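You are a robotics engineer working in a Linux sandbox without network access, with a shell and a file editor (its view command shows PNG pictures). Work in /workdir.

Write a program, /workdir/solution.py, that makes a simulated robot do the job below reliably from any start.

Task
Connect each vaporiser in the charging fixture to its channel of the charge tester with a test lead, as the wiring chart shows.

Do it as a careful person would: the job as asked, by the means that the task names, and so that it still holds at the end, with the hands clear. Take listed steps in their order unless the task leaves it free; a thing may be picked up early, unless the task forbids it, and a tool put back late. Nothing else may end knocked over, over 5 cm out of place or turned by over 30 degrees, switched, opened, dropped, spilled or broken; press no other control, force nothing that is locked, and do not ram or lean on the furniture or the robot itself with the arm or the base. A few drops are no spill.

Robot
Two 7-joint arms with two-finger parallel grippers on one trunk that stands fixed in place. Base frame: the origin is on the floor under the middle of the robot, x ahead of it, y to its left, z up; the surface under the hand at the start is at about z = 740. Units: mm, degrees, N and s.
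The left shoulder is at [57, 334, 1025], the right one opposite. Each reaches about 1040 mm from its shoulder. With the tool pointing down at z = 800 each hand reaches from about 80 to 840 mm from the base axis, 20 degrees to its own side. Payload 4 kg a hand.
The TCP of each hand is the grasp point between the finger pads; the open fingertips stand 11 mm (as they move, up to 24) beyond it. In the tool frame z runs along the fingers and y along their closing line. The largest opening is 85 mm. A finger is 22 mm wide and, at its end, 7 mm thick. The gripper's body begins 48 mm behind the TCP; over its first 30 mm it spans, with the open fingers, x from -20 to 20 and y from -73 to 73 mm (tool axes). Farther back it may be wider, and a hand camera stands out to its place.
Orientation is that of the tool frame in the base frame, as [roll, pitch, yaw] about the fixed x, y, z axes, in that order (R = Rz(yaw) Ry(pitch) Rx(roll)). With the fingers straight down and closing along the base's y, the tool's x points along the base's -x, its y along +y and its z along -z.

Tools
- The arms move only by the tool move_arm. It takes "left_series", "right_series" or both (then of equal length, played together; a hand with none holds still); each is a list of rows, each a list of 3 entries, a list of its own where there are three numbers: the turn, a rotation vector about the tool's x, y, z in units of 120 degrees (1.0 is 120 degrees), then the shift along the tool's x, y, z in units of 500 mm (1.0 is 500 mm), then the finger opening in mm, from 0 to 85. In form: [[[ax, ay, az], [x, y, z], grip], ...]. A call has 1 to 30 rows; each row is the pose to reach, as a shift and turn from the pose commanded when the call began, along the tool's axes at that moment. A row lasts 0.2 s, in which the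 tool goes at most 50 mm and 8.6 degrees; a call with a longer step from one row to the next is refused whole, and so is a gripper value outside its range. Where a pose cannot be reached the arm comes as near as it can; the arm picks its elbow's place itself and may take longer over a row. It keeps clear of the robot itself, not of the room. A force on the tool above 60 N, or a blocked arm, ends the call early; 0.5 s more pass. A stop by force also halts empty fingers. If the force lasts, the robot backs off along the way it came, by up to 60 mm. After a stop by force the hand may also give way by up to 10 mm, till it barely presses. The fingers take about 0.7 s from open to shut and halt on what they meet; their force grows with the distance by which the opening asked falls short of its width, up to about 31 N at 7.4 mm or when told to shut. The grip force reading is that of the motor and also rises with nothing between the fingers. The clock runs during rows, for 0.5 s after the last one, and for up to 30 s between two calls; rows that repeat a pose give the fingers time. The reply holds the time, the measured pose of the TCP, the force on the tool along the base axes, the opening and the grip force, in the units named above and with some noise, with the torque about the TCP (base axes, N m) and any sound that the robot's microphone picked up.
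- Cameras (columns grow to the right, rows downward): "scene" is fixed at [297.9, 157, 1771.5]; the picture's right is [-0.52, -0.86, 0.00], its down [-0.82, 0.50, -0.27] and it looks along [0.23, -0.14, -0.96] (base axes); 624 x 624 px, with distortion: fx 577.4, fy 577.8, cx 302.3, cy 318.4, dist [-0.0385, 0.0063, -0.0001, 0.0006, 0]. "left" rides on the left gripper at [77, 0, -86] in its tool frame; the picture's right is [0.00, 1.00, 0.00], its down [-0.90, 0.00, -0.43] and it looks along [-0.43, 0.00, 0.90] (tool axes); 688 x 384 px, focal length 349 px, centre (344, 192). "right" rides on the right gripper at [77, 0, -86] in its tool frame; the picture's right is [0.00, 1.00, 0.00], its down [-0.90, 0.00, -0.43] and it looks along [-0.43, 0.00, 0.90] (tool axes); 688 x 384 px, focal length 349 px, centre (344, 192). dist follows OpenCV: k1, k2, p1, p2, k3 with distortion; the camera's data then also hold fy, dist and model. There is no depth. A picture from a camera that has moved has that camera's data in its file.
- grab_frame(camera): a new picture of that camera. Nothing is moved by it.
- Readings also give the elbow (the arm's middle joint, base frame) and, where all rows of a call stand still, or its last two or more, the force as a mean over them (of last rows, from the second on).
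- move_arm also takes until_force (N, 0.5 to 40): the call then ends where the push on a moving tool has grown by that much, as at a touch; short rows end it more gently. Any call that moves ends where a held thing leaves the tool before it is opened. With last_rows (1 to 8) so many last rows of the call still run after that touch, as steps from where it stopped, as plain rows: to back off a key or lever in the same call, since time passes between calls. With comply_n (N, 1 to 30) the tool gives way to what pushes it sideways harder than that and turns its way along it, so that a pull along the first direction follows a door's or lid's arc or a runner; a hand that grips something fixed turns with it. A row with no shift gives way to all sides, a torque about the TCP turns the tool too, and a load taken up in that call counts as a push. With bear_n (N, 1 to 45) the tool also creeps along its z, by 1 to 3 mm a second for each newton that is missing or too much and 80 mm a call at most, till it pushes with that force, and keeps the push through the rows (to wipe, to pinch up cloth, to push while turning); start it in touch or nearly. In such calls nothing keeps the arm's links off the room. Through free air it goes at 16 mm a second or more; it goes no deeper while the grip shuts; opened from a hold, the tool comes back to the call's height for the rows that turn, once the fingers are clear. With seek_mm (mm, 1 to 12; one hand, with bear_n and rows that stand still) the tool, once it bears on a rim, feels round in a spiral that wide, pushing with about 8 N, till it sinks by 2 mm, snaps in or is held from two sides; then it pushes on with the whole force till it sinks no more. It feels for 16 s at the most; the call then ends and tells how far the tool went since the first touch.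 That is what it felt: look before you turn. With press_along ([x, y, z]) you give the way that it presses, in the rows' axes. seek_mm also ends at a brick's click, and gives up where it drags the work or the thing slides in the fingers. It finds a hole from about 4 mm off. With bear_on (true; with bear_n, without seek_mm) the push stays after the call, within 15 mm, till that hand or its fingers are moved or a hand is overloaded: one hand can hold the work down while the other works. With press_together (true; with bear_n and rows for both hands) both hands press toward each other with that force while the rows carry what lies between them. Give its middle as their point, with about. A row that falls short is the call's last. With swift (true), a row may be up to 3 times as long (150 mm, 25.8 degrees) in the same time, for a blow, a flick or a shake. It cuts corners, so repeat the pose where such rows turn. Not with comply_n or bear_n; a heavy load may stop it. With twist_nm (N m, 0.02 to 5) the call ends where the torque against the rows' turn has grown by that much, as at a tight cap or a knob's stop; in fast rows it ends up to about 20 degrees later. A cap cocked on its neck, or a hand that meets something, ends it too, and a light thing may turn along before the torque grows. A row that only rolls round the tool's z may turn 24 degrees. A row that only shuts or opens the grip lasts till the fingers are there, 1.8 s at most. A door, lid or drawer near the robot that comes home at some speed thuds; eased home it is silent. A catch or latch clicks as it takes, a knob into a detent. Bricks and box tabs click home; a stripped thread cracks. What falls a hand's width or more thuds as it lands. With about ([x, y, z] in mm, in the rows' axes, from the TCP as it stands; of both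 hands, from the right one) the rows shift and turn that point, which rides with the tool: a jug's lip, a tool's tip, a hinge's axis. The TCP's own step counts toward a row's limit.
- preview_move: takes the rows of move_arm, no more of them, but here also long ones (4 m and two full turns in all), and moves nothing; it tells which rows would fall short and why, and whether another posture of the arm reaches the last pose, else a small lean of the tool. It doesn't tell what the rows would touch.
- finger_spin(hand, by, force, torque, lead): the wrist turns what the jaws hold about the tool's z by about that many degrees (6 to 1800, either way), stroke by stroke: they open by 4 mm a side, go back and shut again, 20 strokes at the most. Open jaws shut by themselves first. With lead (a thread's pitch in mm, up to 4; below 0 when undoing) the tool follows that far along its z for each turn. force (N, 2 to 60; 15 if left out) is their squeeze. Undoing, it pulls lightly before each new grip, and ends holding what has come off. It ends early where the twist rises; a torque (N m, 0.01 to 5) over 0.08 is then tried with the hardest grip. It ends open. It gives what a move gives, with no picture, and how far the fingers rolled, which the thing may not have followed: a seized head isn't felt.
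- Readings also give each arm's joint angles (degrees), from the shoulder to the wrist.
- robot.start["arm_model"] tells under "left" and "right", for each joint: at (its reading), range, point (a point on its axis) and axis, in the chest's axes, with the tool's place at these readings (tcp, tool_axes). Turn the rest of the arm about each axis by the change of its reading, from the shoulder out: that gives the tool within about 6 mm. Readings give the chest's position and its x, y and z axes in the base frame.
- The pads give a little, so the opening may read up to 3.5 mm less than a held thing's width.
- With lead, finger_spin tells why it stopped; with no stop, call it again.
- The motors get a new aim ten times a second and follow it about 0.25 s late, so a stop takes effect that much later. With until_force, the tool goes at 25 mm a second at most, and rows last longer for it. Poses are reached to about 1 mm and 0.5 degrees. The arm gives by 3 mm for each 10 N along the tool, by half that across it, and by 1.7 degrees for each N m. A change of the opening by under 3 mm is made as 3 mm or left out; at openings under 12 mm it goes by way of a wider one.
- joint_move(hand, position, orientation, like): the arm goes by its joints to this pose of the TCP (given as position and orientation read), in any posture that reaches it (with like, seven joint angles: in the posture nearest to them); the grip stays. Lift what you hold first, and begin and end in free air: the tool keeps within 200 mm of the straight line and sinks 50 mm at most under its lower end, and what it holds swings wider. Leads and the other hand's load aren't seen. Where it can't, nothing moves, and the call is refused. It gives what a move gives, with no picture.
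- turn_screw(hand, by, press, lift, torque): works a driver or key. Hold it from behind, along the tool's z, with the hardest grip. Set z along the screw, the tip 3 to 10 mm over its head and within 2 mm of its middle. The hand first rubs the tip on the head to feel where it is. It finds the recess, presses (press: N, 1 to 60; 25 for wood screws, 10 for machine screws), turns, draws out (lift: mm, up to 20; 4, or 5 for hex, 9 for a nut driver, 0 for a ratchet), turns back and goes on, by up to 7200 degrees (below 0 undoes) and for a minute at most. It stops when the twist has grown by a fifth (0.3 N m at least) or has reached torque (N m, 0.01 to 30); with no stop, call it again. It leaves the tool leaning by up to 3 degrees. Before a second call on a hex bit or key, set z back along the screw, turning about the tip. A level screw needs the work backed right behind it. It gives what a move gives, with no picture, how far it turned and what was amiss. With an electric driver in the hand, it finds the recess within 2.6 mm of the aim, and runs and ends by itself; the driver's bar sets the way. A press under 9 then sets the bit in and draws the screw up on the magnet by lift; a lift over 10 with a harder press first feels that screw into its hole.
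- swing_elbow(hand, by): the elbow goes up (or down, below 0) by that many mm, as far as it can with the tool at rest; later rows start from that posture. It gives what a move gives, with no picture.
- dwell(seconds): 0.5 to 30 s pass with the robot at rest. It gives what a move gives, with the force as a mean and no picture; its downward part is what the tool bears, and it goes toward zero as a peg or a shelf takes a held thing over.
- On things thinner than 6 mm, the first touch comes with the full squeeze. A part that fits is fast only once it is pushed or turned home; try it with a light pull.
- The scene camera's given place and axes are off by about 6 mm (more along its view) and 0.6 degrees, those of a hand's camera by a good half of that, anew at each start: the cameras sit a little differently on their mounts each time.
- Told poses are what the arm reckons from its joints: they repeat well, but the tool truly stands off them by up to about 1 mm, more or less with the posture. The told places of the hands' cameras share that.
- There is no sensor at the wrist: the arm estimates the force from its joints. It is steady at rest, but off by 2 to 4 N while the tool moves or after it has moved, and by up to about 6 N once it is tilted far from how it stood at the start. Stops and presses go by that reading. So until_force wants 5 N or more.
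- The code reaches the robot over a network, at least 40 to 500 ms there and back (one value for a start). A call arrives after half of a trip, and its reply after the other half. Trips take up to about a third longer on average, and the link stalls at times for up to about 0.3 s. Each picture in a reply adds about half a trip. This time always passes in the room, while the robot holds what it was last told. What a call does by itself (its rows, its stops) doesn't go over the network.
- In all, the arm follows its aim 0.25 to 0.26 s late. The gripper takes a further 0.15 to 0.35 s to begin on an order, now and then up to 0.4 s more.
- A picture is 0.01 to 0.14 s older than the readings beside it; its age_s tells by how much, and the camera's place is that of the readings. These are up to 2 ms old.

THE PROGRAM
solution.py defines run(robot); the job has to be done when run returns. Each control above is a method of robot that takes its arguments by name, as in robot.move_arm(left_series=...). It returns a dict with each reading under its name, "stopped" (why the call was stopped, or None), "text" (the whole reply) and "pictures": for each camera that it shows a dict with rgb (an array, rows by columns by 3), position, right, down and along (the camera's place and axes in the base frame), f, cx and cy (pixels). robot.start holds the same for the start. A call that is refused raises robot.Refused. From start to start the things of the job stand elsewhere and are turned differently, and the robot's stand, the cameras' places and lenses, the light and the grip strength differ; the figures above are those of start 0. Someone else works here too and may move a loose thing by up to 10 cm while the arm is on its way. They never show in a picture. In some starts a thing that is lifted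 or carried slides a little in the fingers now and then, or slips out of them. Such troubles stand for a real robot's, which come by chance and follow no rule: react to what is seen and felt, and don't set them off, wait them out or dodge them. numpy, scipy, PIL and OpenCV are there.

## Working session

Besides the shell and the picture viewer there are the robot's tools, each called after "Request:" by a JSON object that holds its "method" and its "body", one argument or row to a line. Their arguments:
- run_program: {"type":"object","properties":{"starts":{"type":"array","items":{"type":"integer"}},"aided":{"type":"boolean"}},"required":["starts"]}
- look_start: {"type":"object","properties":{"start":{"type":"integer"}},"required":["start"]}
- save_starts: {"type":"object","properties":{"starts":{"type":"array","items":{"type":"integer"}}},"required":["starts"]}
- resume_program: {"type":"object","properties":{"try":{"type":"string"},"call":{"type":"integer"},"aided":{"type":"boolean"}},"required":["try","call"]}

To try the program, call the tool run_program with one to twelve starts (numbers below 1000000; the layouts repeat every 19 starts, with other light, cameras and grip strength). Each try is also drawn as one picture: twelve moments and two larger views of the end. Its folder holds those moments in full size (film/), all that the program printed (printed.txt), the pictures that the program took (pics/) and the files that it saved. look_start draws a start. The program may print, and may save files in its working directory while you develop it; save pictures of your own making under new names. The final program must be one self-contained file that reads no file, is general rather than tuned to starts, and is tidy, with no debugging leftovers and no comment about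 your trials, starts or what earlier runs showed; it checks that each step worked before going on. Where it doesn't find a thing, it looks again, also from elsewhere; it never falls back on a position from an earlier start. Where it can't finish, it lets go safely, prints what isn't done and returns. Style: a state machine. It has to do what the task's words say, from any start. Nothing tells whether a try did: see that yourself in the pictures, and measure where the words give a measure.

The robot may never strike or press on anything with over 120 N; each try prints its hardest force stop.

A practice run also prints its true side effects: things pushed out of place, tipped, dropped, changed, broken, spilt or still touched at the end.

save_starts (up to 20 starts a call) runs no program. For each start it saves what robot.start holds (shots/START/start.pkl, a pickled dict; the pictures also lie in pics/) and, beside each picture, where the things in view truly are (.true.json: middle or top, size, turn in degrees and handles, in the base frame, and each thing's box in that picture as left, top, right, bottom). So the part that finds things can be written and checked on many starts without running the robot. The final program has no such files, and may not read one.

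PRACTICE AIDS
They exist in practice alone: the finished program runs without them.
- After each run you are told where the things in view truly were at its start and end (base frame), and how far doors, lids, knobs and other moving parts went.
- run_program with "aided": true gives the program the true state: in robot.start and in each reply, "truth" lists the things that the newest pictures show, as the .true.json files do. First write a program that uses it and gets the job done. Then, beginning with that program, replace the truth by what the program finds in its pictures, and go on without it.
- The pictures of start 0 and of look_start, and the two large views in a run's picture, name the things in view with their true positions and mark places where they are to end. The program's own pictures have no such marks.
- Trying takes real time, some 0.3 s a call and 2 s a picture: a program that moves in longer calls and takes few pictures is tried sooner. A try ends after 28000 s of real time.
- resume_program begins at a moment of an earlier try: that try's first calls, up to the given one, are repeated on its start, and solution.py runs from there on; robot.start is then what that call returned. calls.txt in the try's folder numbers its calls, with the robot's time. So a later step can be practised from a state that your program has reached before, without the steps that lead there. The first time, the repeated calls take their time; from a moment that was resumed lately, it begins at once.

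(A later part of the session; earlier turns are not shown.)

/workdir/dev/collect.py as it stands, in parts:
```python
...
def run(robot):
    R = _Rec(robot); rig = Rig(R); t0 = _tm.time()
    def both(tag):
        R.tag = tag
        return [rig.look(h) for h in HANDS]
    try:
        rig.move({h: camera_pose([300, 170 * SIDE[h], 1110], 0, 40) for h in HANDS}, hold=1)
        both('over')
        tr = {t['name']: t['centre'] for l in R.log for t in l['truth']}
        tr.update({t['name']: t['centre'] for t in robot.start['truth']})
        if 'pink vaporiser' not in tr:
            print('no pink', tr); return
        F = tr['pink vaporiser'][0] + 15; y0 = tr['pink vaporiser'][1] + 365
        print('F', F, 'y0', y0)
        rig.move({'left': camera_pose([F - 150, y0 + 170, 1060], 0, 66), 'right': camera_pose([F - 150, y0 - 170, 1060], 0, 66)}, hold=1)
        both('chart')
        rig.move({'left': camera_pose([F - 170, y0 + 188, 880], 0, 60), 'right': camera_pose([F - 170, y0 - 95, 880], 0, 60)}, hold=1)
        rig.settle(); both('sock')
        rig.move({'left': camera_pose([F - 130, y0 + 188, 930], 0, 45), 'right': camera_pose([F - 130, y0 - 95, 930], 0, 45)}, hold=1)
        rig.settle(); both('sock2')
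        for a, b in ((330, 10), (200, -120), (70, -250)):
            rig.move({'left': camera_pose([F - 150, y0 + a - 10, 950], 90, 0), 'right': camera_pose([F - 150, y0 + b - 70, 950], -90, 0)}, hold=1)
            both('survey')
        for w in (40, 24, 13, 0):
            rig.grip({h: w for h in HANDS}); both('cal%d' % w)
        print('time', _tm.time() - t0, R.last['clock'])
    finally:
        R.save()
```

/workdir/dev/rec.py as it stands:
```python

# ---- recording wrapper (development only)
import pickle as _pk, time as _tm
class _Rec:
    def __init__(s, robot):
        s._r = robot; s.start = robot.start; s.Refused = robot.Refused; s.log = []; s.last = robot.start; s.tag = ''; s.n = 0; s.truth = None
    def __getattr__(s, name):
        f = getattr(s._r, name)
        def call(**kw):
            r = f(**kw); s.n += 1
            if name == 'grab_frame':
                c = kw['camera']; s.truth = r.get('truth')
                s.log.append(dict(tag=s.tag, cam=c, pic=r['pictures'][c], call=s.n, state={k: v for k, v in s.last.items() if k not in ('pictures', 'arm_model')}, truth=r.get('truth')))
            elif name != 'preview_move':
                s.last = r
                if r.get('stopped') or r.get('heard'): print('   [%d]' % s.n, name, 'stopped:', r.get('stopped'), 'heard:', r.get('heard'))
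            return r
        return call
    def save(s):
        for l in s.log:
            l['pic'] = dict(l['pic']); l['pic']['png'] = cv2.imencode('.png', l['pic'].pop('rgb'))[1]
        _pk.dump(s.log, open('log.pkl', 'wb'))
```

View /workdir/v/a.png

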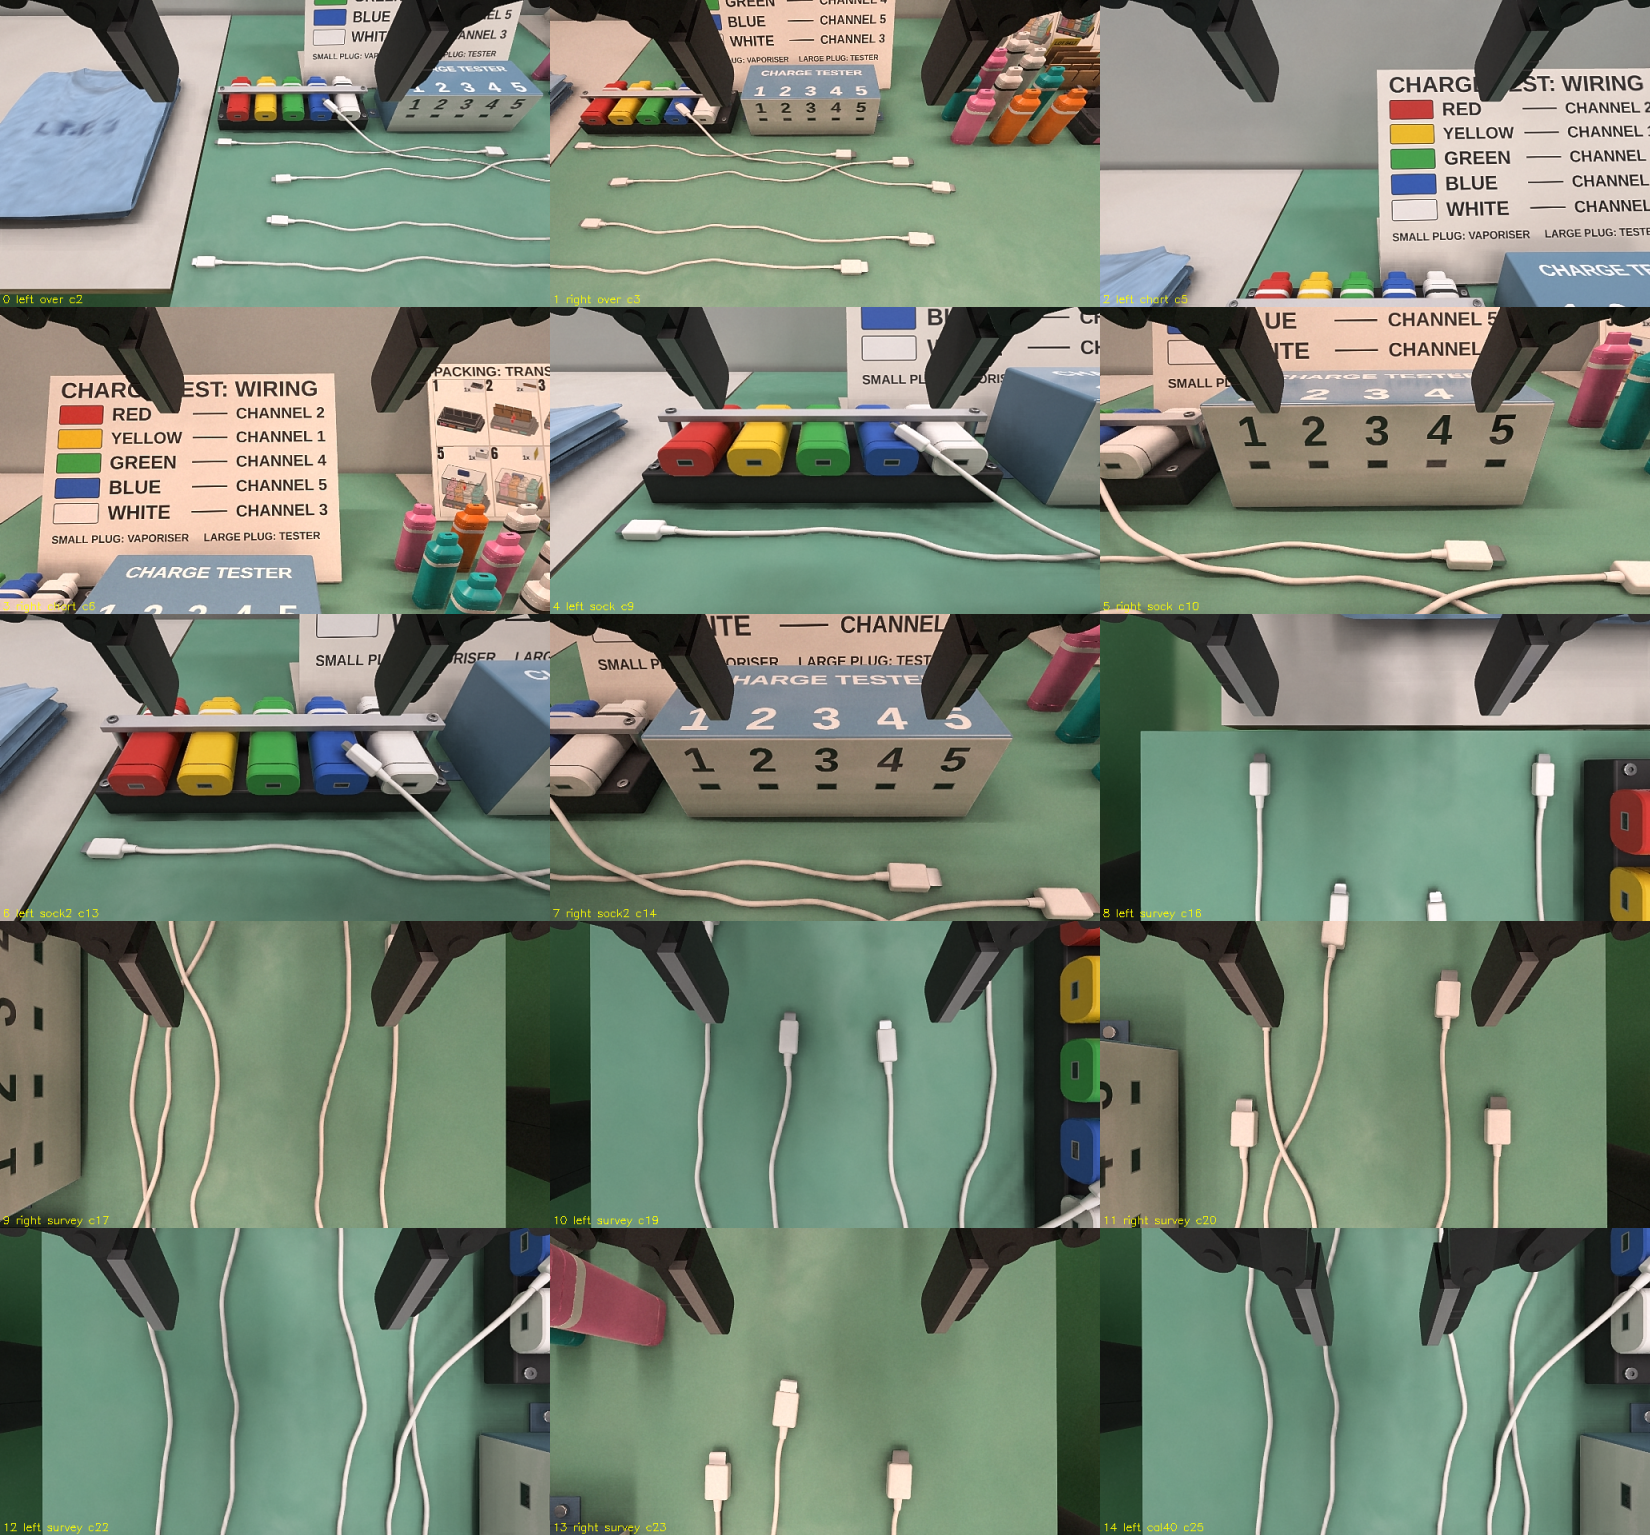

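```bash
cd /workdir; sed -i 's/y0 + 170, 1060\], 0, 66/y0 + 150, 1040], 0, 76/; s/y0 - 170, 1060\], 0, 66/y0 - 130, 1040], 0, 76/; s/1110\], 0, 40/1110], 0, 46/' dev/collect.py; cat src/a_rig.py dev/rec.py dev/collect.py > solution.py
```

```text
(no output)
```

Request:
{"method": "run_program", "body": {
  "starts": [0,1,2,3,4,5,6,8,9],
  "aided": true
}}

```text
start 0: the program ran to its end; ended at 30 s after 35 calls; force stops 0; side effects: none; picture: runs/010_start0/film.png
truly, at the start (base frame, mm): test lead middle [401.0, -39.0, 742.0]; small plug middle [362.0, 185.0, 744.0], turned 5.0 degrees; large plug middle [435.0, -266.0, 744.0], turned -171.0 degrees; test lead middle [374.0, -27.0, 743.0]; small plug middle [403.0, 200.0, 744.0], turned 0.0 degrees; large plug middle [357.0, -256.0, 744.0], turned 174.0 degrees; test lead middle [454.0, -14.0, 742.0]; small plug middle [437.0, 214.0, 744.0], turned 4.0 degrees; large plug middle [473.0, -244.0, 744.0], turned -176.0 degrees; test lead middle [505.0, 62.0, 742.0]; small plug middle [504.0, 291.0, 744.0], turned 0.0 degrees; large plug middle [506.0, -169.0, 744.0], turned -180.0 degrees; test lead middle [538.0, -1.0, 742.0]; small plug middle [556.0, 227.0, 744.0], turned -5.0 degrees; large plug middle [519.0, -231.0, 744.0], turned 175.0 degrees; pink vaporiser middle [592.0, -365.0, 795.0], turned -96.0 degrees
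truly, at the end (base frame, mm): test lead middle [401.0, -39.0, 742.0]; small plug middle [362.0, 185.0, 744.0], turned 5.0 degrees; large plug middle [435.0, -266.0, 744.0], turned -171.0 degrees; test lead middle [374.0, -27.0, 743.0]; small plug middle [403.0, 200.0, 744.0], turned 0.0 degrees; large plug middle [357.0, -256.0, 744.0], turned 174.0 degrees; test lead middle [454.0, -14.0, 742.0]; small plug middle [437.0, 214.0, 744.0], turned 4.0 degrees; large plug middle [473.0, -244.0, 744.0], turned -176.0 degrees; test lead middle [505.0, 62.0, 742.0]; small plug middle [504.0, 291.0, 744.0], turned 0.0 degrees; large plug middle [506.0, -169.0, 744.0], turned -180.0 degrees; test lead middle [538.0, -1.0, 742.0]; large plug middle [519.0, -231.0, 744.0], turned 175.0 degrees; pink vaporiser middle [592.0, -365.0, 795.0], turned -96.0 degrees; orange vaporiser middle [592.0, -435.0, 795.0], turned -91.0 degrees
F 607.0 y0 0.0
time 27.7341947555542 29.4

start 1: the program ran to its end; ended at 31 s after 35 calls; force stops 0; side effects: none; picture: runs/010_start1/film.png
truly, at the start (base frame, mm): test lead middle [254.0, 26.0, 742.0]; small plug middle [273.0, 254.0, 744.0], turned -5.0 degrees; large plug middle [236.0, -204.0, 744.0], turned 175.0 degrees; test lead middle [340.0, -35.0, 742.0]; small plug middle [372.0, 191.0, 744.0], turned -5.0 degrees; large plug middle [310.0, -263.0, 744.0], turned 172.0 degrees; test lead middle [348.0, -53.0, 743.0]; small plug middle [324.0, 170.0, 744.0], turned -7.0 degrees; large plug middle [421.0, -272.0, 745.0], turned -166.0 degrees; test lead middle [413.0, 49.0, 743.0]; small plug middle [471.0, 269.0, 744.0], turned -12.0 degrees; large plug middle [346.0, -171.0, 745.0], turned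 163.0 degrees; test lead middle [423.0, -47.0, 742.0]; small plug middle [478.0, 175.0, 744.0], turned -14.0 degrees; large plug middle [369.0, -271.0, 744.0], turned 172.0 degrees; pink vaporiser middle [492.0, -365.0, 795.0], turned -96.0 degrees
truly, at the end (base frame, mm): test lead middle [254.0, 26.0, 742.0]; small plug middle [273.0, 254.0, 744.0], turned -5.0 degrees; large plug middle [236.0, -204.0, 744.0], turned 175.0 degrees; test lead middle [340.0, -35.0, 742.0]; large plug middle [310.0, -263.0, 744.0], turned 172.0 degrees; test lead middle [348.0, -53.0, 743.0]; small plug middle [324.0, 170.0, 744.0], turned -7.0 degrees; large plug middle [421.0, -272.0, 745.0], turned -166.0 degrees; test lead middle [413.0, 49.0, 743.0]; small plug middle [471.0, 269.0, 744.0], turned -12.0 degrees; large plug middle [346.0, -171.0, 745.0], turned 163.0 degrees; test lead middle [423.0, -47.0, 742.0]; small plug middle [478.0, 175.0, 744.0], turned -14.0 degrees; large plug middle [369.0, -271.0, 744.0], turned 172.0 degrees; pink vaporiser middle [492.0, -365.0, 795.0], turned -96.0 degrees; orange vaporiser middle [492.0, -435.0, 795.0], turned -91.0 degrees
F 507.0 y0 0.0
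time 27.78674864768982 30.6

start 2: the program ran to its end; ended at 37 s after 35 calls; force stops 0; side effects: none; picture: runs/010_start2/film.png
truly, at the start (base frame, mm): test lead middle [308.0, -151.0, 742.0]; small plug middle [276.0, 76.0, 744.0], turned 8.0 degrees; large plug middle [341.0, -379.0, 744.0], turned -172.0 degrees; test lead middle [386.0, -156.0, 742.0]; small plug middle [341.0, 68.0, 744.0], turned 12.0 degrees; large plug middle [430.0, -382.0, 744.0], turned -169.0 degrees; test lead middle [366.0, -45.0, 743.0]; small plug middle [344.0, 176.0, 744.0], turned 16.0 degrees; large plug middle [383.0, -264.0, 744.0], turned -156.0 degrees; test lead middle [476.0, -119.0, 743.0]; small plug middle [485.0, 106.0, 744.0], turned 1.0 degrees; large plug middle [504.0, -342.0, 744.0], turned -163.0 degrees; test lead middle [475.0, -37.0, 742.0]; small plug middle [441.0, 187.0, 744.0], turned 2.0 degrees; large plug middle [508.0, -261.0, 744.0], turned -177.0 degrees; pink vaporiser middle [542.0, -465.0, 795.0], turned -96.0 degrees
truly, at the end (base frame, mm): test lead middle [308.0, -151.0, 742.0]; small plug middle [276.0, 76.0, 744.0], turned 8.0 degrees; large plug middle [341.0, -379.0, 744.0], turned -172.0 degrees; test lead middle [386.0, -156.0, 742.0]; small plug middle [341.0, 68.0, 744.0], turned 12.0 degrees; large plug middle [430.0, -382.0, 744.0], turned -169.0 degrees; test lead middle [366.0, -45.0, 743.0]; small plug middle [344.0, 176.0, 744.0], turned 16.0 degrees; large plug middle [383.0, -264.0, 744.0], turned -156.0 degrees; test lead middle [476.0, -119.0, 743.0]; large plug middle [504.0, -342.0, 744.0], turned -163.0 degrees; test lead middle [475.0, -37.0, 742.0]; large plug middle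 [508.0, -261.0, 744.0], turned -177.0 degrees; pink vaporiser middle [542.0, -465.0, 795.0], turned -96.0 degrees; orange vaporiser middle [542.0, -535.0, 795.0], turned -91.0 degrees; teal vaporiser middle [602.0, -465.0, 795.0], turned -93.0 degrees
F 557.0 y0 -100.0
time 30.648675203323364 35.7

start 3: the program ran to its end; ended at 24 s after 35 calls; force stops 0; side effects: none; picture: runs/010_start3/film.png
truly, at the start (base frame, mm): test lead middle [385.0, -6.0, 742.0]; small plug middle [382.0, 223.0, 744.0], turned 1.0 degrees; large plug middle [389.0, -237.0, 744.0], turned -179.0 degrees; test lead middle [448.0, -56.0, 742.0]; small plug middle [451.0, 173.0, 744.0], turned -1.0 degrees; large plug middle [446.0, -287.0, 744.0], turned 179.0 degrees; test lead middle [486.0, -19.0, 742.0]; small plug middle [487.0, 209.0, 744.0], turned 0.0 degrees; large plug middle [486.0, -250.0, 744.0], turned 180.0 degrees; test lead middle [552.0, -115.0, 742.0]; small plug middle [536.0, 113.0, 744.0], turned 4.0 degrees; large plug middle [568.0, -345.0, 744.0], turned -176.0 degrees; test lead middle [628.0, -103.0, 742.0]; small plug middle [617.0, 125.0, 744.0], turned 2.0 degrees; large plug middle [637.0, -334.0, 744.0], turned -178.0 degrees; pink vaporiser middle [642.0, -415.0, 795.0], turned -96.0 degrees
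truly, at the end (base frame, mm): test lead middle [385.0, -6.0, 742.0]; small plug middle [382.0, 223.0, 744.0], turned 1.0 degrees; large plug middle [389.0, -237.0, 744.0], turned -179.0 degrees; test lead middle [448.0, -56.0, 742.0]; small plug middle [451.0, 173.0, 744.0], turned -1.0 degrees; large plug middle [446.0, -287.0, 744.0], turned 179.0 degrees; test lead middle [486.0, -19.0, 742.0]; small plug middle [487.0, 209.0, 744.0], turned 0.0 degrees; large plug middle [486.0, -250.0, 744.0], turned 180.0 degrees; test lead middle [552.0, -115.0, 742.0]; large plug middle [568.0, -345.0, 744.0], turned -176.0 degrees; test lead middle [628.0, -103.0, 742.0]; small plug middle [617.0, 125.0, 744.0], turned 2.0 degrees; large plug middle [637.0, -334.0, 744.0], turned -178.0 degrees; pink vaporiser middle [642.0, -415.0, 795.0], turned -96.0 degrees; orange vaporiser middle [642.0, -485.0, 795.0], turned -91.0 degrees
F 657.0 y0 -50.0
time 23.846585035324097 23.6

start 4: the program ran to its end; ended at 28 s after 35 calls; force stops 0; side effects: none; picture: runs/010_start4/film.png
truly, at the start (base frame, mm): test lead middle [352.0, -7.0, 742.0]; small plug middle [343.0, 221.0, 744.0], turned 2.0 degrees; large plug middle [361.0, -238.0, 744.0], turned -178.0 degrees; test lead middle [397.0, -16.0, 742.0]; small plug middle [392.0, 213.0, 744.0], turned 2.0 degrees; large plug middle [404.0, -247.0, 744.0], turned -179.0 degrees; test lead middle [443.0, 17.0, 742.0]; small plug middle [433.0, 245.0, 744.0], turned 3.0 degrees; large plug middle [456.0, -214.0, 744.0], turned -177.0 degrees; test lead middle [590.0, -98.0, 742.0]; small plug middle [583.0, 130.0, 746.0], turned 7.0 degrees; large plug middle [592.0, -329.0, 744.0],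 turned -177.0 degrees; test lead middle [572.0, -23.0, 742.0]; small plug middle [571.0, 205.0, 744.0], turned 1.0 degrees; large plug middle [570.0, -253.0, 744.0], turned 179.0 degrees; folded work shirt middle [616.0, 508.0, 769.0], turned -89.0 degrees
truly, at the end (base frame, mm): test lead middle [352.0, -7.0, 742.0]; small plug middle [343.0, 221.0, 744.0], turned 2.0 degrees; large plug middle [361.0, -238.0, 744.0], turned -178.0 degrees; test lead middle [397.0, -16.0, 742.0]; small plug middle [392.0, 213.0, 744.0], turned 2.0 degrees; large plug middle [404.0, -247.0, 744.0], turned -179.0 degrees; test lead middle [443.0, 17.0, 742.0]; small plug middle [433.0, 245.0, 744.0], turned 3.0 degrees; large plug middle [456.0, -214.0, 744.0], turned -177.0 degrees; test lead middle [590.0, -98.0, 742.0]; small plug middle [583.0, 130.0, 746.0], turned 7.0 degrees; large plug middle [592.0, -329.0, 744.0], turned -177.0 degrees; test lead middle [572.0, -23.0, 742.0]; large plug middle [570.0, -253.0, 744.0], turned 179.0 degrees; pink vaporiser middle [592.0, -415.0, 795.0], turned -96.0 degrees; orange vaporiser middle [592.0, -485.0, 795.0], turned -91.0 degrees
F 607.0 y0 -50.0
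time 26.575852870941162 27.3

start 5: the program ran to its end; ended at 25 s after 35 calls; force stops 0; side effects: none; picture: runs/010_start5/film.png
truly, at the start (base frame, mm): test lead middle [324.0, -125.0, 744.0]; small plug middle [336.0, 97.0, 745.0], turned -18.0 degrees; large plug middle [333.0, -352.0, 744.0], turned -177.0 degrees; test lead middle [302.0, -34.0, 742.0]; small plug middle [298.0, 194.0, 744.0], turned 1.0 degrees; large plug middle [307.0, -265.0, 744.0], turned -179.0 degrees; test lead middle [334.0, -46.0, 743.0]; small plug middle [328.0, 181.0, 744.0], turned 1.0 degrees; large plug middle [344.0, -275.0, 745.0], turned -177.0 degrees; test lead middle [368.0, -25.0, 742.0]; small plug middle [362.0, 204.0, 744.0], turned 2.0 degrees; large plug middle [374.0, -256.0, 744.0], turned -178.0 degrees; test lead middle [456.0, -23.0, 742.0]; small plug middle [474.0, 205.0, 744.0], turned -5.0 degrees; large plug middle [437.0, -253.0, 744.0], turned 175.0 degrees; pink vaporiser middle [492.0, -465.0, 795.0], turned -96.0 degrees
truly, at the end (base frame, mm): test lead middle [324.0, -125.0, 744.0]; small plug middle [336.0, 97.0, 745.0], turned -18.0 degrees; large plug middle [333.0, -352.0, 744.0], turned -177.0 degrees; test lead middle [302.0, -34.0, 742.0]; small plug middle [298.0, 194.0, 744.0], turned 1.0 degrees; large plug middle [307.0, -265.0, 744.0], turned -179.0 degrees; test lead middle [334.0, -46.0, 743.0]; small plug middle [328.0, 181.0, 744.0], turned 1.0 degrees; large plug middle [344.0, -275.0, 745.0], turned -177.0 degrees; test lead middle [368.0, -25.0, 742.0]; small plug middle [362.0, 204.0, 744.0], turned 2.0 degrees; large plug middle [374.0, -256.0, 744.0], turned -178.0 degrees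; test lead middle [456.0, -23.0, 742.0]; large plug middle [437.0, -253.0, 744.0], turned 175.0 degrees; pink vaporiser middle [492.0, -465.0, 795.0], turned -96.0 degrees; orange vaporiser middle [492.0, -535.0, 795.0], turned -91.0 degrees
F 507.0 y0 -100.0
time 25.478782415390015 24.8

start 6: the program ran to its end; ended at 32 s after 35 calls; force stops 0; side effects: none; picture: runs/010_start6/film.png
truly, at the start (base frame, mm): test lead middle [330.0, 94.0, 742.0]; small plug middle [329.0, 323.0, 744.0], turned 0.0 degrees; large plug middle [331.0, -137.0, 744.0], turned -180.0 degrees; test lead middle [395.0, 131.0, 742.0]; small plug middle [401.0, 360.0, 744.0], turned -1.0 degrees; large plug middle [391.0, -100.0, 744.0], turned 179.0 degrees; test lead middle [478.0, 85.0, 742.0]; small plug middle [475.0, 313.0, 744.0], turned 1.0 degrees; large plug middle [481.0, -147.0, 744.0], turned -179.0 degrees; test lead middle [540.0, 74.0, 742.0]; small plug middle [513.0, 301.0, 744.0], turned 7.0 degrees; large plug middle [568.0, -155.0, 744.0], turned -169.0 degrees; test lead middle [567.0, 146.0, 742.0]; small plug middle [563.0, 375.0, 744.0], turned 1.0 degrees; large plug middle [576.0, -85.0, 744.0], turned -174.0 degrees; pink vaporiser middle [592.0, -265.0, 795.0], turned -96.0 degrees
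truly, at the end (base frame, mm): test lead middle [330.0, 94.0, 742.0]; small plug middle [329.0, 323.0, 744.0], turned 0.0 degrees; large plug middle [331.0, -137.0, 744.0], turned -180.0 degrees; test lead middle [395.0, 131.0, 742.0]; small plug middle [401.0, 360.0, 744.0], turned -1.0 degrees; large plug middle [391.0, -100.0, 744.0], turned 179.0 degrees; test lead middle [478.0, 85.0, 742.0]; large plug middle [481.0, -147.0, 744.0], turned -179.0 degrees; test lead middle [540.0, 74.0, 742.0]; large plug middle [568.0, -155.0, 744.0], turned -169.0 degrees; test lead middle [567.0, 146.0, 742.0]; small plug middle [563.0, 375.0, 744.0], turned 1.0 degrees; large plug middle [576.0, -85.0, 744.0], turned -174.0 degrees; pink vaporiser middle [592.0, -265.0, 795.0], turned -96.0 degrees; orange vaporiser middle [592.0, -335.0, 795.0], turned -91.0 degrees; teal vaporiser middle [652.0, -265.0, 795.0], turned -93.0 degrees
F 607.0 y0 100.0
time 27.891320943832397 30.9

start 8: the program ran to its end; ended at 36 s after 35 calls; force stops 0; side effects: none; picture: runs/010_start8/film.png
truly, at the start (base frame, mm): test lead middle [451.0, 70.0, 742.0]; small plug middle [459.0, 296.0, 746.0], turned -7.0 degrees; large plug middle [448.0, -159.0, 744.0], turned 179.0 degrees; test lead middle [403.0, 103.0, 742.0]; small plug middle [399.0, 332.0, 744.0], turned 1.0 degrees; large plug middle [408.0, -128.0, 744.0], turned -179.0 degrees; test lead middle [533.0, 66.0, 742.0]; small plug middle [562.0, 293.0, 744.0], turned -7.0 degrees; large plug middle [506.0, -163.0, 744.0], turned 173.0 degrees; test lead middle [463.0, 141.0, 743.0]; small plug middle [468.0, 368.0, 744.0], turned -1.0 degrees; large plug middle [464.0, -89.0, 745.0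], turned -177.0 degrees; test lead middle [567.0, 166.0, 742.0]; small plug middle [577.0, 395.0, 744.0], turned -3.0 degrees; large plug middle [554.0, -64.0, 744.0], turned 177.0 degrees; pink vaporiser middle [592.0, -265.0, 795.0], turned -96.0 degrees
truly, at the end (base frame, mm): test lead middle [451.0, 70.0, 742.0]; small plug middle [459.0, 296.0, 746.0], turned -7.0 degrees; large plug middle [448.0, -159.0, 744.0], turned 179.0 degrees; test lead middle [403.0, 103.0, 742.0]; small plug middle [399.0, 332.0, 744.0], turned 1.0 degrees; large plug middle [408.0, -128.0, 744.0], turned -179.0 degrees; test lead middle [533.0, 66.0, 742.0]; large plug middle [506.0, -163.0, 744.0], turned 173.0 degrees; test lead middle [463.0, 141.0, 743.0]; small plug middle [468.0, 368.0, 744.0], turned -1.0 degrees; large plug middle [464.0, -89.0, 745.0], turned -177.0 degrees; test lead middle [567.0, 166.0, 742.0]; small plug middle [577.0, 395.0, 744.0], turned -3.0 degrees; large plug middle [554.0, -64.0, 744.0], turned 177.0 degrees; pink vaporiser middle [592.0, -265.0, 795.0], turned -96.0 degrees; orange vaporiser middle [592.0, -335.0, 795.0], turned -91.0 degrees
F 607.0 y0 100.0
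time 32.39300084114075 34.8

start 9: the program ran to its end; ended at 28 s after 35 calls; force stops 0; side effects: none; picture: runs/010_start9/film.png
truly, at the start (base frame, mm): test lead middle [358.0, -81.0, 743.0]; small plug middle [318.0, 144.0, 744.0], turned 11.0 degrees; large plug middle [401.0, -307.0, 744.0], turned -170.0 degrees; test lead middle [344.0, -13.0, 742.0]; small plug middle [343.0, 214.0, 744.0], turned -1.0 degrees; large plug middle [338.0, -242.0, 744.0], turned -180.0 degrees; test lead middle [387.0, -9.0, 742.0]; small plug middle [382.0, 220.0, 744.0], turned 1.0 degrees; large plug middle [409.0, -239.0, 744.0], turned -167.0 degrees; test lead middle [450.0, -97.0, 742.0]; small plug middle [430.0, 131.0, 744.0], turned 5.0 degrees; large plug middle [470.0, -327.0, 744.0], turned -175.0 degrees; test lead middle [479.0, -11.0, 742.0]; small plug middle [481.0, 218.0, 744.0], turned -1.0 degrees; large plug middle [475.0, -242.0, 744.0], turned 179.0 degrees; pink vaporiser middle [542.0, -415.0, 795.0], turned -96.0 degrees
truly, at the end (base frame, mm): test lead middle [358.0, -81.0, 743.0]; large plug middle [401.0, -307.0, 744.0], turned -170.0 degrees; test lead middle [344.0, -13.0, 742.0]; large plug middle [338.0, -242.0, 744.0], turned -180.0 degrees; test lead middle [387.0, -9.0, 742.0]; large plug middle [409.0, -239.0, 744.0], turned -167.0 degrees; test lead middle [450.0, -97.0, 742.0]; large plug middle [470.0, -327.0, 744.0], turned -175.0 degrees; test lead middle [479.0, -11.0, 742.0]; large plug middle [475.0, -242.0, 744.0], turned 179.0 degrees; pink vaporiser middle [542.0, -415.0, 795.0], turned -96.0 degrees; orange vaporiser middle [542.0, -485.0, 795.0], turned -91.0 degrees; teal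 vaporiser middle [602.0, -415.0, 795.0], turned -93.0 degrees; white vaporiser middle [602.0, -485.0, 795.0], turned -89.0 degrees
F 557.0 y0 -50.0
time 26.86838126182556 27.3
```

Request:
{"method": "run_program", "body": {
  "starts": [10,11,12,13,14,15,16,17],
  "aided": true
}}

```text
start 10: the program ran to its end; ended at 35 s after 35 calls; force stops 0; side effects: none; picture: runs/011_start10/film.png
truly, at the start (base frame, mm): test lead middle [325.0, -92.0, 743.0]; small plug middle [368.0, 130.0, 744.0], turned -8.0 degrees; large plug middle [260.0, -306.0, 744.0], turned 179.0 degrees; test lead middle [304.0, -74.0, 743.0]; small plug middle [291.0, 153.0, 744.0], turned 3.0 degrees; large plug middle [314.0, -304.0, 744.0], turned 180.0 degrees; test lead middle [341.0, 10.0, 743.0]; small plug middle [326.0, 237.0, 744.0], turned 1.0 degrees; large plug middle [332.0, -220.0, 744.0], turned 172.0 degrees; test lead middle [431.0, -65.0, 742.0]; small plug middle [461.0, 161.0, 744.0], turned -8.0 degrees; large plug middle [403.0, -294.0, 744.0], turned 176.0 degrees; test lead middle [404.0, 11.0, 743.0]; small plug middle [387.0, 239.0, 744.0], turned 4.0 degrees; large plug middle [421.0, -219.0, 744.0], turned -177.0 degrees; pink vaporiser middle [492.0, -415.0, 795.0], turned -96.0 degrees
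truly, at the end (base frame, mm): test lead middle [325.0, -92.0, 743.0]; small plug middle [368.0, 130.0, 744.0], turned -8.0 degrees; large plug middle [260.0, -306.0, 744.0], turned 179.0 degrees; test lead middle [304.0, -74.0, 743.0]; small plug middle [291.0, 153.0, 744.0], turned 3.0 degrees; large plug middle [314.0, -304.0, 744.0], turned 180.0 degrees; test lead middle [341.0, 10.0, 743.0]; small plug middle [326.0, 237.0, 744.0], turned 1.0 degrees; large plug middle [332.0, -220.0, 744.0], turned 172.0 degrees; test lead middle [431.0, -65.0, 742.0]; small plug middle [461.0, 161.0, 744.0], turned -8.0 degrees; large plug middle [403.0, -294.0, 744.0], turned 176.0 degrees; test lead middle [404.0, 11.0, 743.0]; large plug middle [421.0, -219.0, 744.0], turned -177.0 degrees; pink vaporiser middle [492.0, -415.0, 795.0], turned -96.0 degrees; orange vaporiser middle [492.0, -485.0, 795.0], turned -91.0 degrees
F 507.0 y0 -50.0
time 27.902169227600098 34.2

start 11: the program ran to its end; ended at 27 s after 35 calls; force stops 0; side effects: none; picture: runs/011_start11/film.png
truly, at the start (base frame, mm): test lead middle [357.0, 46.0, 742.0]; small plug middle [354.0, 275.0, 744.0], turned 1.0 degrees; large plug middle [360.0, -185.0, 744.0], turned -179.0 degrees; test lead middle [555.0, 19.0, 742.0]; small plug middle [562.0, 248.0, 744.0], turned -1.0 degrees; large plug middle [550.0, -212.0, 744.0], turned 179.0 degrees; test lead middle [497.0, -23.0, 742.0]; small plug middle [499.0, 206.0, 744.0], turned 0.0 degrees; large plug middle [496.0, -254.0, 744.0], turned 180.0 degrees; test lead middle [471.0, 63.0, 742.0]; small plug middle [477.0, 291.0, 744.0], turned -1.0 degrees; large plug middle [466.0, -168.0, 744.0], turned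 179.0 degrees; test lead middle [622.0, 24.0, 742.0]; small plug middle [600.0, 252.0, 744.0], turned 5.0 degrees; large plug middle [642.0, -206.0, 744.0], turned -175.0 degrees; pink vaporiser middle [642.0, -315.0, 795.0], turned -96.0 degrees
truly, at the end (base frame, mm): test lead middle [357.0, 46.0, 742.0]; small plug middle [354.0, 275.0, 744.0], turned 1.0 degrees; large plug middle [360.0, -185.0, 744.0], turned -179.0 degrees; test lead middle [555.0, 19.0, 742.0]; large plug middle [550.0, -212.0, 744.0], turned 179.0 degrees; test lead middle [497.0, -23.0, 742.0]; small plug middle [499.0, 206.0, 744.0], turned 0.0 degrees; large plug middle [496.0, -254.0, 744.0], turned 180.0 degrees; test lead middle [471.0, 63.0, 742.0]; small plug middle [477.0, 291.0, 744.0], turned -1.0 degrees; large plug middle [466.0, -168.0, 744.0], turned 179.0 degrees; test lead middle [622.0, 24.0, 742.0]; large plug middle [642.0, -206.0, 744.0], turned -175.0 degrees; pink vaporiser middle [642.0, -315.0, 795.0], turned -96.0 degrees; orange vaporiser middle [642.0, -385.0, 795.0], turned -91.0 degrees; teal vaporiser middle [702.0, -315.0, 795.0], turned -93.0 degrees
F 657.0 y0 50.0
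time 24.714560747146606 26.5

start 12: the program ran to its end; ended at 31 s after 35 calls; force stops 0; side effects: none; picture: runs/011_start12/film.png
truly, at the start (base frame, mm): test lead middle [400.0, -73.0, 742.0]; small plug middle [378.0, 154.0, 744.0], turned 5.0 degrees; large plug middle [422.0, -303.0, 744.0], turned -175.0 degrees; test lead middle [520.0, -120.0, 742.0]; small plug middle [519.0, 109.0, 744.0], turned 1.0 degrees; large plug middle [524.0, -350.0, 744.0], turned -179.0 degrees; test lead middle [413.0, 14.0, 742.0]; small plug middle [381.0, 241.0, 744.0], turned 10.0 degrees; large plug middle [445.0, -215.0, 744.0], turned -172.0 degrees; test lead middle [484.0, -26.0, 742.0]; small plug middle [479.0, 203.0, 744.0], turned 1.0 degrees; large plug middle [489.0, -257.0, 744.0], turned -179.0 degrees; test lead middle [573.0, -48.0, 742.0]; small plug middle [583.0, 181.0, 744.0], turned -3.0 degrees; large plug middle [562.0, -278.0, 744.0], turned 177.0 degrees; pink vaporiser middle [592.0, -415.0, 795.0], turned -96.0 degrees
truly, at the end (base frame, mm): test lead middle [400.0, -73.0, 742.0]; small plug middle [378.0, 154.0, 744.0], turned 5.0 degrees; large plug middle [422.0, -303.0, 744.0], turned -175.0 degrees; test lead middle [520.0, -120.0, 742.0]; large plug middle [524.0, -350.0, 744.0], turned -179.0 degrees; test lead middle [413.0, 14.0, 742.0]; small plug middle [381.0, 241.0, 744.0], turned 10.0 degrees; large plug middle [445.0, -215.0, 744.0], turned -172.0 degrees; test lead middle [484.0, -26.0, 742.0]; large plug middle [489.0, -257.0, 744.0], turned -179.0 degrees; test lead middle [573.0, -48.0, 742.0]; small plug middle [583.0, 181.0, 744.0], turned -3.0 degrees; large plug middle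 [562.0, -278.0, 744.0], turned 177.0 degrees; pink vaporiser middle [592.0, -415.0, 795.0], turned -96.0 degrees; orange vaporiser middle [592.0, -485.0, 795.0], turned -91.0 degrees; teal vaporiser middle [652.0, -415.0, 795.0], turned -93.0 degrees
F 607.0 y0 -50.0
time 28.182308673858643 30.5

start 13: the program ran to its end; ended at 36 s after 35 calls; force stops 0; side effects: none; picture: runs/011_start13/film.png
truly, at the start (base frame, mm): test lead middle [443.0, -71.0, 742.0]; small plug middle [469.0, 156.0, 744.0], turned -6.0 degrees; large plug middle [418.0, -300.0, 744.0], turned 174.0 degrees; test lead middle [395.0, 24.0, 742.0]; small plug middle [408.0, 253.0, 744.0], turned -3.0 degrees; large plug middle [381.0, -206.0, 744.0], turned 175.0 degrees; test lead middle [414.0, -129.0, 742.0]; small plug middle [449.0, 97.0, 744.0], turned -9.0 degrees; large plug middle [377.0, -357.0, 744.0], turned 171.0 degrees; test lead middle [499.0, -71.0, 742.0]; small plug middle [519.0, 156.0, 744.0], turned -5.0 degrees; large plug middle [479.0, -302.0, 744.0], turned 175.0 degrees; test lead middle [554.0, -60.0, 742.0]; small plug middle [572.0, 168.0, 744.0], turned -5.0 degrees; large plug middle [534.0, -290.0, 744.0], turned 175.0 degrees; folded work shirt middle [615.0, 508.0, 769.0], turned -89.0 degrees
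truly, at the end (base frame, mm): test lead middle [443.0, -71.0, 742.0]; small plug middle [469.0, 156.0, 744.0], turned -6.0 degrees; large plug middle [418.0, -300.0, 744.0], turned 174.0 degrees; test lead middle [395.0, 24.0, 742.0]; small plug middle [408.0, 253.0, 744.0], turned -3.0 degrees; large plug middle [381.0, -206.0, 744.0], turned 175.0 degrees; test lead middle [414.0, -129.0, 742.0]; small plug middle [449.0, 97.0, 744.0], turned -9.0 degrees; large plug middle [377.0, -357.0, 744.0], turned 171.0 degrees; test lead middle [499.0, -71.0, 742.0]; small plug middle [519.0, 156.0, 744.0], turned -5.0 degrees; large plug middle [479.0, -302.0, 744.0], turned 175.0 degrees; test lead middle [554.0, -60.0, 742.0]; small plug middle [572.0, 168.0, 744.0], turned -5.0 degrees; large plug middle [534.0, -290.0, 744.0], turned 175.0 degrees; pink vaporiser middle [592.0, -415.0, 795.0], turned -96.0 degrees
F 607.0 y0 -50.0
time 30.190117359161377 35.5

start 14: the program ran to its end; ended at 27 s after 35 calls; force stops 0; side effects: none; picture: runs/011_start14/film.png
truly, at the start (base frame, mm): test lead middle [432.0, -43.0, 743.0]; small plug middle [389.0, 181.0, 744.0], turned 11.0 degrees; large plug middle [472.0, -269.0, 744.0], turned -170.0 degrees; test lead middle [424.0, 46.0, 742.0]; small plug middle [461.0, 271.0, 744.0], turned -9.0 degrees; large plug middle [387.0, -182.0, 744.0], turned 171.0 degrees; test lead middle [585.0, -14.0, 742.0]; small plug middle [613.0, 213.0, 744.0], turned -7.0 degrees; large plug middle [559.0, -243.0, 744.0], turned 173.0 degrees; test lead middle [534.0, 39.0, 742.0]; small plug middle [551.0, 267.0, 744.0], turned -4.0 degrees; large plug middle [517.0, -192.0, 744.0], turned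 176.0 degrees; test lead middle [626.0, 65.0, 742.0]; small plug middle [629.0, 294.0, 744.0], turned -1.0 degrees; large plug middle [620.0, -165.0, 744.0], turned 179.0 degrees; pink vaporiser middle [642.0, -365.0, 795.0], turned -96.0 degrees
truly, at the end (base frame, mm): test lead middle [432.0, -43.0, 743.0]; large plug middle [472.0, -269.0, 744.0], turned -170.0 degrees; test lead middle [424.0, 46.0, 742.0]; small plug middle [461.0, 271.0, 744.0], turned -9.0 degrees; large plug middle [387.0, -182.0, 744.0], turned 171.0 degrees; test lead middle [585.0, -14.0, 742.0]; small plug middle [613.0, 213.0, 744.0], turned -7.0 degrees; large plug middle [559.0, -243.0, 744.0], turned 173.0 degrees; test lead middle [534.0, 39.0, 742.0]; small plug middle [551.0, 267.0, 744.0], turned -4.0 degrees; large plug middle [517.0, -192.0, 744.0], turned 176.0 degrees; test lead middle [626.0, 65.0, 742.0]; small plug middle [629.0, 294.0, 744.0], turned -1.0 degrees; large plug middle [620.0, -165.0, 744.0], turned 179.0 degrees; pink vaporiser middle [642.0, -365.0, 795.0], turned -96.0 degrees; orange vaporiser middle [642.0, -435.0, 795.0], turned -91.0 degrees
F 657.0 y0 0.0
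time 24.28073215484619 26.8

start 15: the program ran to its end; ended at 23 s after 35 calls; force stops 0; side effects: none; picture: runs/011_start15/film.png
truly, at the start (base frame, mm): test lead middle [225.0, 51.0, 742.0]; small plug middle [232.0, 280.0, 744.0], turned -2.0 degrees; large plug middle [218.0, -180.0, 744.0], turned 178.0 degrees; test lead middle [281.0, 91.0, 742.0]; small plug middle [286.0, 320.0, 744.0], turned -1.0 degrees; large plug middle [278.0, -139.0, 744.0], turned 179.0 degrees; test lead middle [341.0, 16.0, 742.0]; small plug middle [346.0, 245.0, 744.0], turned -1.0 degrees; large plug middle [338.0, -215.0, 744.0], turned 179.0 degrees; test lead middle [369.0, 115.0, 742.0]; small plug middle [353.0, 343.0, 744.0], turned 4.0 degrees; large plug middle [385.0, -116.0, 744.0], turned -176.0 degrees; test lead middle [447.0, 22.0, 742.0]; small plug middle [466.0, 250.0, 744.0], turned -5.0 degrees; large plug middle [427.0, -208.0, 744.0], turned 175.0 degrees; pink vaporiser middle [492.0, -315.0, 795.0], turned -96.0 degrees
truly, at the end (base frame, mm): test lead middle [225.0, 51.0, 742.0]; small plug middle [232.0, 280.0, 744.0], turned -2.0 degrees; large plug middle [218.0, -180.0, 744.0], turned 178.0 degrees; test lead middle [281.0, 91.0, 742.0]; small plug middle [286.0, 320.0, 744.0], turned -1.0 degrees; large plug middle [278.0, -139.0, 744.0], turned 179.0 degrees; test lead middle [341.0, 16.0, 742.0]; small plug middle [346.0, 245.0, 744.0], turned -1.0 degrees; large plug middle [338.0, -215.0, 744.0], turned 179.0 degrees; test lead middle [369.0, 115.0, 742.0]; small plug middle [353.0, 343.0, 744.0], turned 4.0 degrees; large plug middle [385.0, -116.0, 744.0], turned -176.0 degrees; test lead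 middle [447.0, 22.0, 742.0]; small plug middle [466.0, 250.0, 744.0], turned -5.0 degrees; large plug middle [427.0, -208.0, 744.0], turned 175.0 degrees; pink vaporiser middle [492.0, -315.0, 795.0], turned -96.0 degrees
F 507.0 y0 50.0
time 22.33885645866394 23.0

start 16: the program ran to its end; ended at 25 s after 35 calls; force stops 0; side effects: none; picture: runs/011_start16/film.png
truly, at the start (base frame, mm): test lead middle [403.0, -9.0, 742.0]; small plug middle [433.0, 218.0, 744.0], turned -8.0 degrees; large plug middle [372.0, -238.0, 744.0], turned 173.0 degrees; test lead middle [393.0, 14.0, 743.0]; small plug middle [390.0, 238.0, 744.0], turned -9.0 degrees; large plug middle [393.0, -214.0, 744.0], turned 168.0 degrees; test lead middle [454.0, -77.0, 743.0]; small plug middle [514.0, 143.0, 744.0], turned -16.0 degrees; large plug middle [404.0, -303.0, 744.0], turned 166.0 degrees; test lead middle [567.0, -16.0, 742.0]; small plug middle [541.0, 212.0, 744.0], turned 6.0 degrees; large plug middle [592.0, -245.0, 744.0], turned -174.0 degrees; test lead middle [497.0, -51.0, 742.0]; small plug middle [476.0, 177.0, 744.0], turned 4.0 degrees; large plug middle [516.0, -281.0, 744.0], turned -175.0 degrees; pink vaporiser middle [642.0, -365.0, 795.0], turned -96.0 degrees
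truly, at the end (base frame, mm): test lead middle [403.0, -9.0, 742.0]; small plug middle [433.0, 218.0, 744.0], turned -8.0 degrees; large plug middle [372.0, -238.0, 744.0], turned 173.0 degrees; test lead middle [393.0, 14.0, 743.0]; small plug middle [390.0, 238.0, 744.0], turned -9.0 degrees; large plug middle [393.0, -214.0, 744.0], turned 168.0 degrees; test lead middle [454.0, -77.0, 743.0]; large plug middle [404.0, -303.0, 744.0], turned 166.0 degrees; test lead middle [567.0, -16.0, 742.0]; large plug middle [592.0, -245.0, 744.0], turned -174.0 degrees; test lead middle [497.0, -51.0, 742.0]; small plug middle [476.0, 177.0, 744.0], turned 4.0 degrees; large plug middle [516.0, -281.0, 744.0], turned -175.0 degrees; pink vaporiser middle [642.0, -365.0, 795.0], turned -96.0 degrees; orange vaporiser middle [642.0, -435.0, 795.0], turned -91.0 degrees; teal vaporiser middle [702.0, -365.0, 795.0], turned -93.0 degrees
F 657.0 y0 0.0
time 23.828251123428345 24.8

start 17: the program ran to its end; ended at 31 s after 35 calls; force stops 0; side effects: none; picture: runs/011_start17/film.png
truly, at the start (base frame, mm): test lead middle [299.0, 30.0, 742.0]; small plug middle [296.0, 259.0, 744.0], turned 1.0 degrees; large plug middle [302.0, -201.0, 744.0], turned -179.0 degrees; test lead middle [366.0, 112.0, 742.0]; small plug middle [367.0, 341.0, 744.0], turned 0.0 degrees; large plug middle [366.0, -119.0, 744.0], turned 180.0 degrees; test lead middle [407.0, 12.0, 742.0]; small plug middle [397.0, 241.0, 744.0], turned 3.0 degrees; large plug middle [418.0, -219.0, 744.0], turned -177.0 degrees; test lead middle [504.0, -26.0, 743.0]; small plug middle [457.0, 194.0, 744.0], turned 6.0 degrees; large plug middle [541.0, -252.0, 744.0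], turned -170.0 degrees; test lead middle [481.0, 132.0, 742.0]; small plug middle [471.0, 359.0, 744.0], turned 3.0 degrees; large plug middle [494.0, -98.0, 744.0], turned -171.0 degrees; pink vaporiser middle [542.0, -315.0, 795.0], turned -96.0 degrees
truly, at the end (base frame, mm): test lead middle [299.0, 30.0, 742.0]; small plug middle [296.0, 259.0, 744.0], turned 1.0 degrees; large plug middle [302.0, -201.0, 744.0], turned -179.0 degrees; test lead middle [366.0, 112.0, 742.0]; small plug middle [367.0, 341.0, 744.0], turned 0.0 degrees; large plug middle [366.0, -119.0, 744.0], turned 180.0 degrees; test lead middle [407.0, 12.0, 742.0]; small plug middle [397.0, 241.0, 744.0], turned 3.0 degrees; large plug middle [418.0, -219.0, 744.0], turned -177.0 degrees; test lead middle [504.0, -26.0, 743.0]; small plug middle [457.0, 194.0, 744.0], turned 6.0 degrees; large plug middle [541.0, -252.0, 744.0], turned -170.0 degrees; test lead middle [481.0, 132.0, 742.0]; small plug middle [471.0, 359.0, 744.0], turned 3.0 degrees; large plug middle [494.0, -98.0, 744.0], turned -171.0 degrees; teal vaporiser middle [602.0, -315.0, 795.0], turned -93.0 degrees
F 557.0 y0 50.0
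time 26.5160915851593 30.1
```

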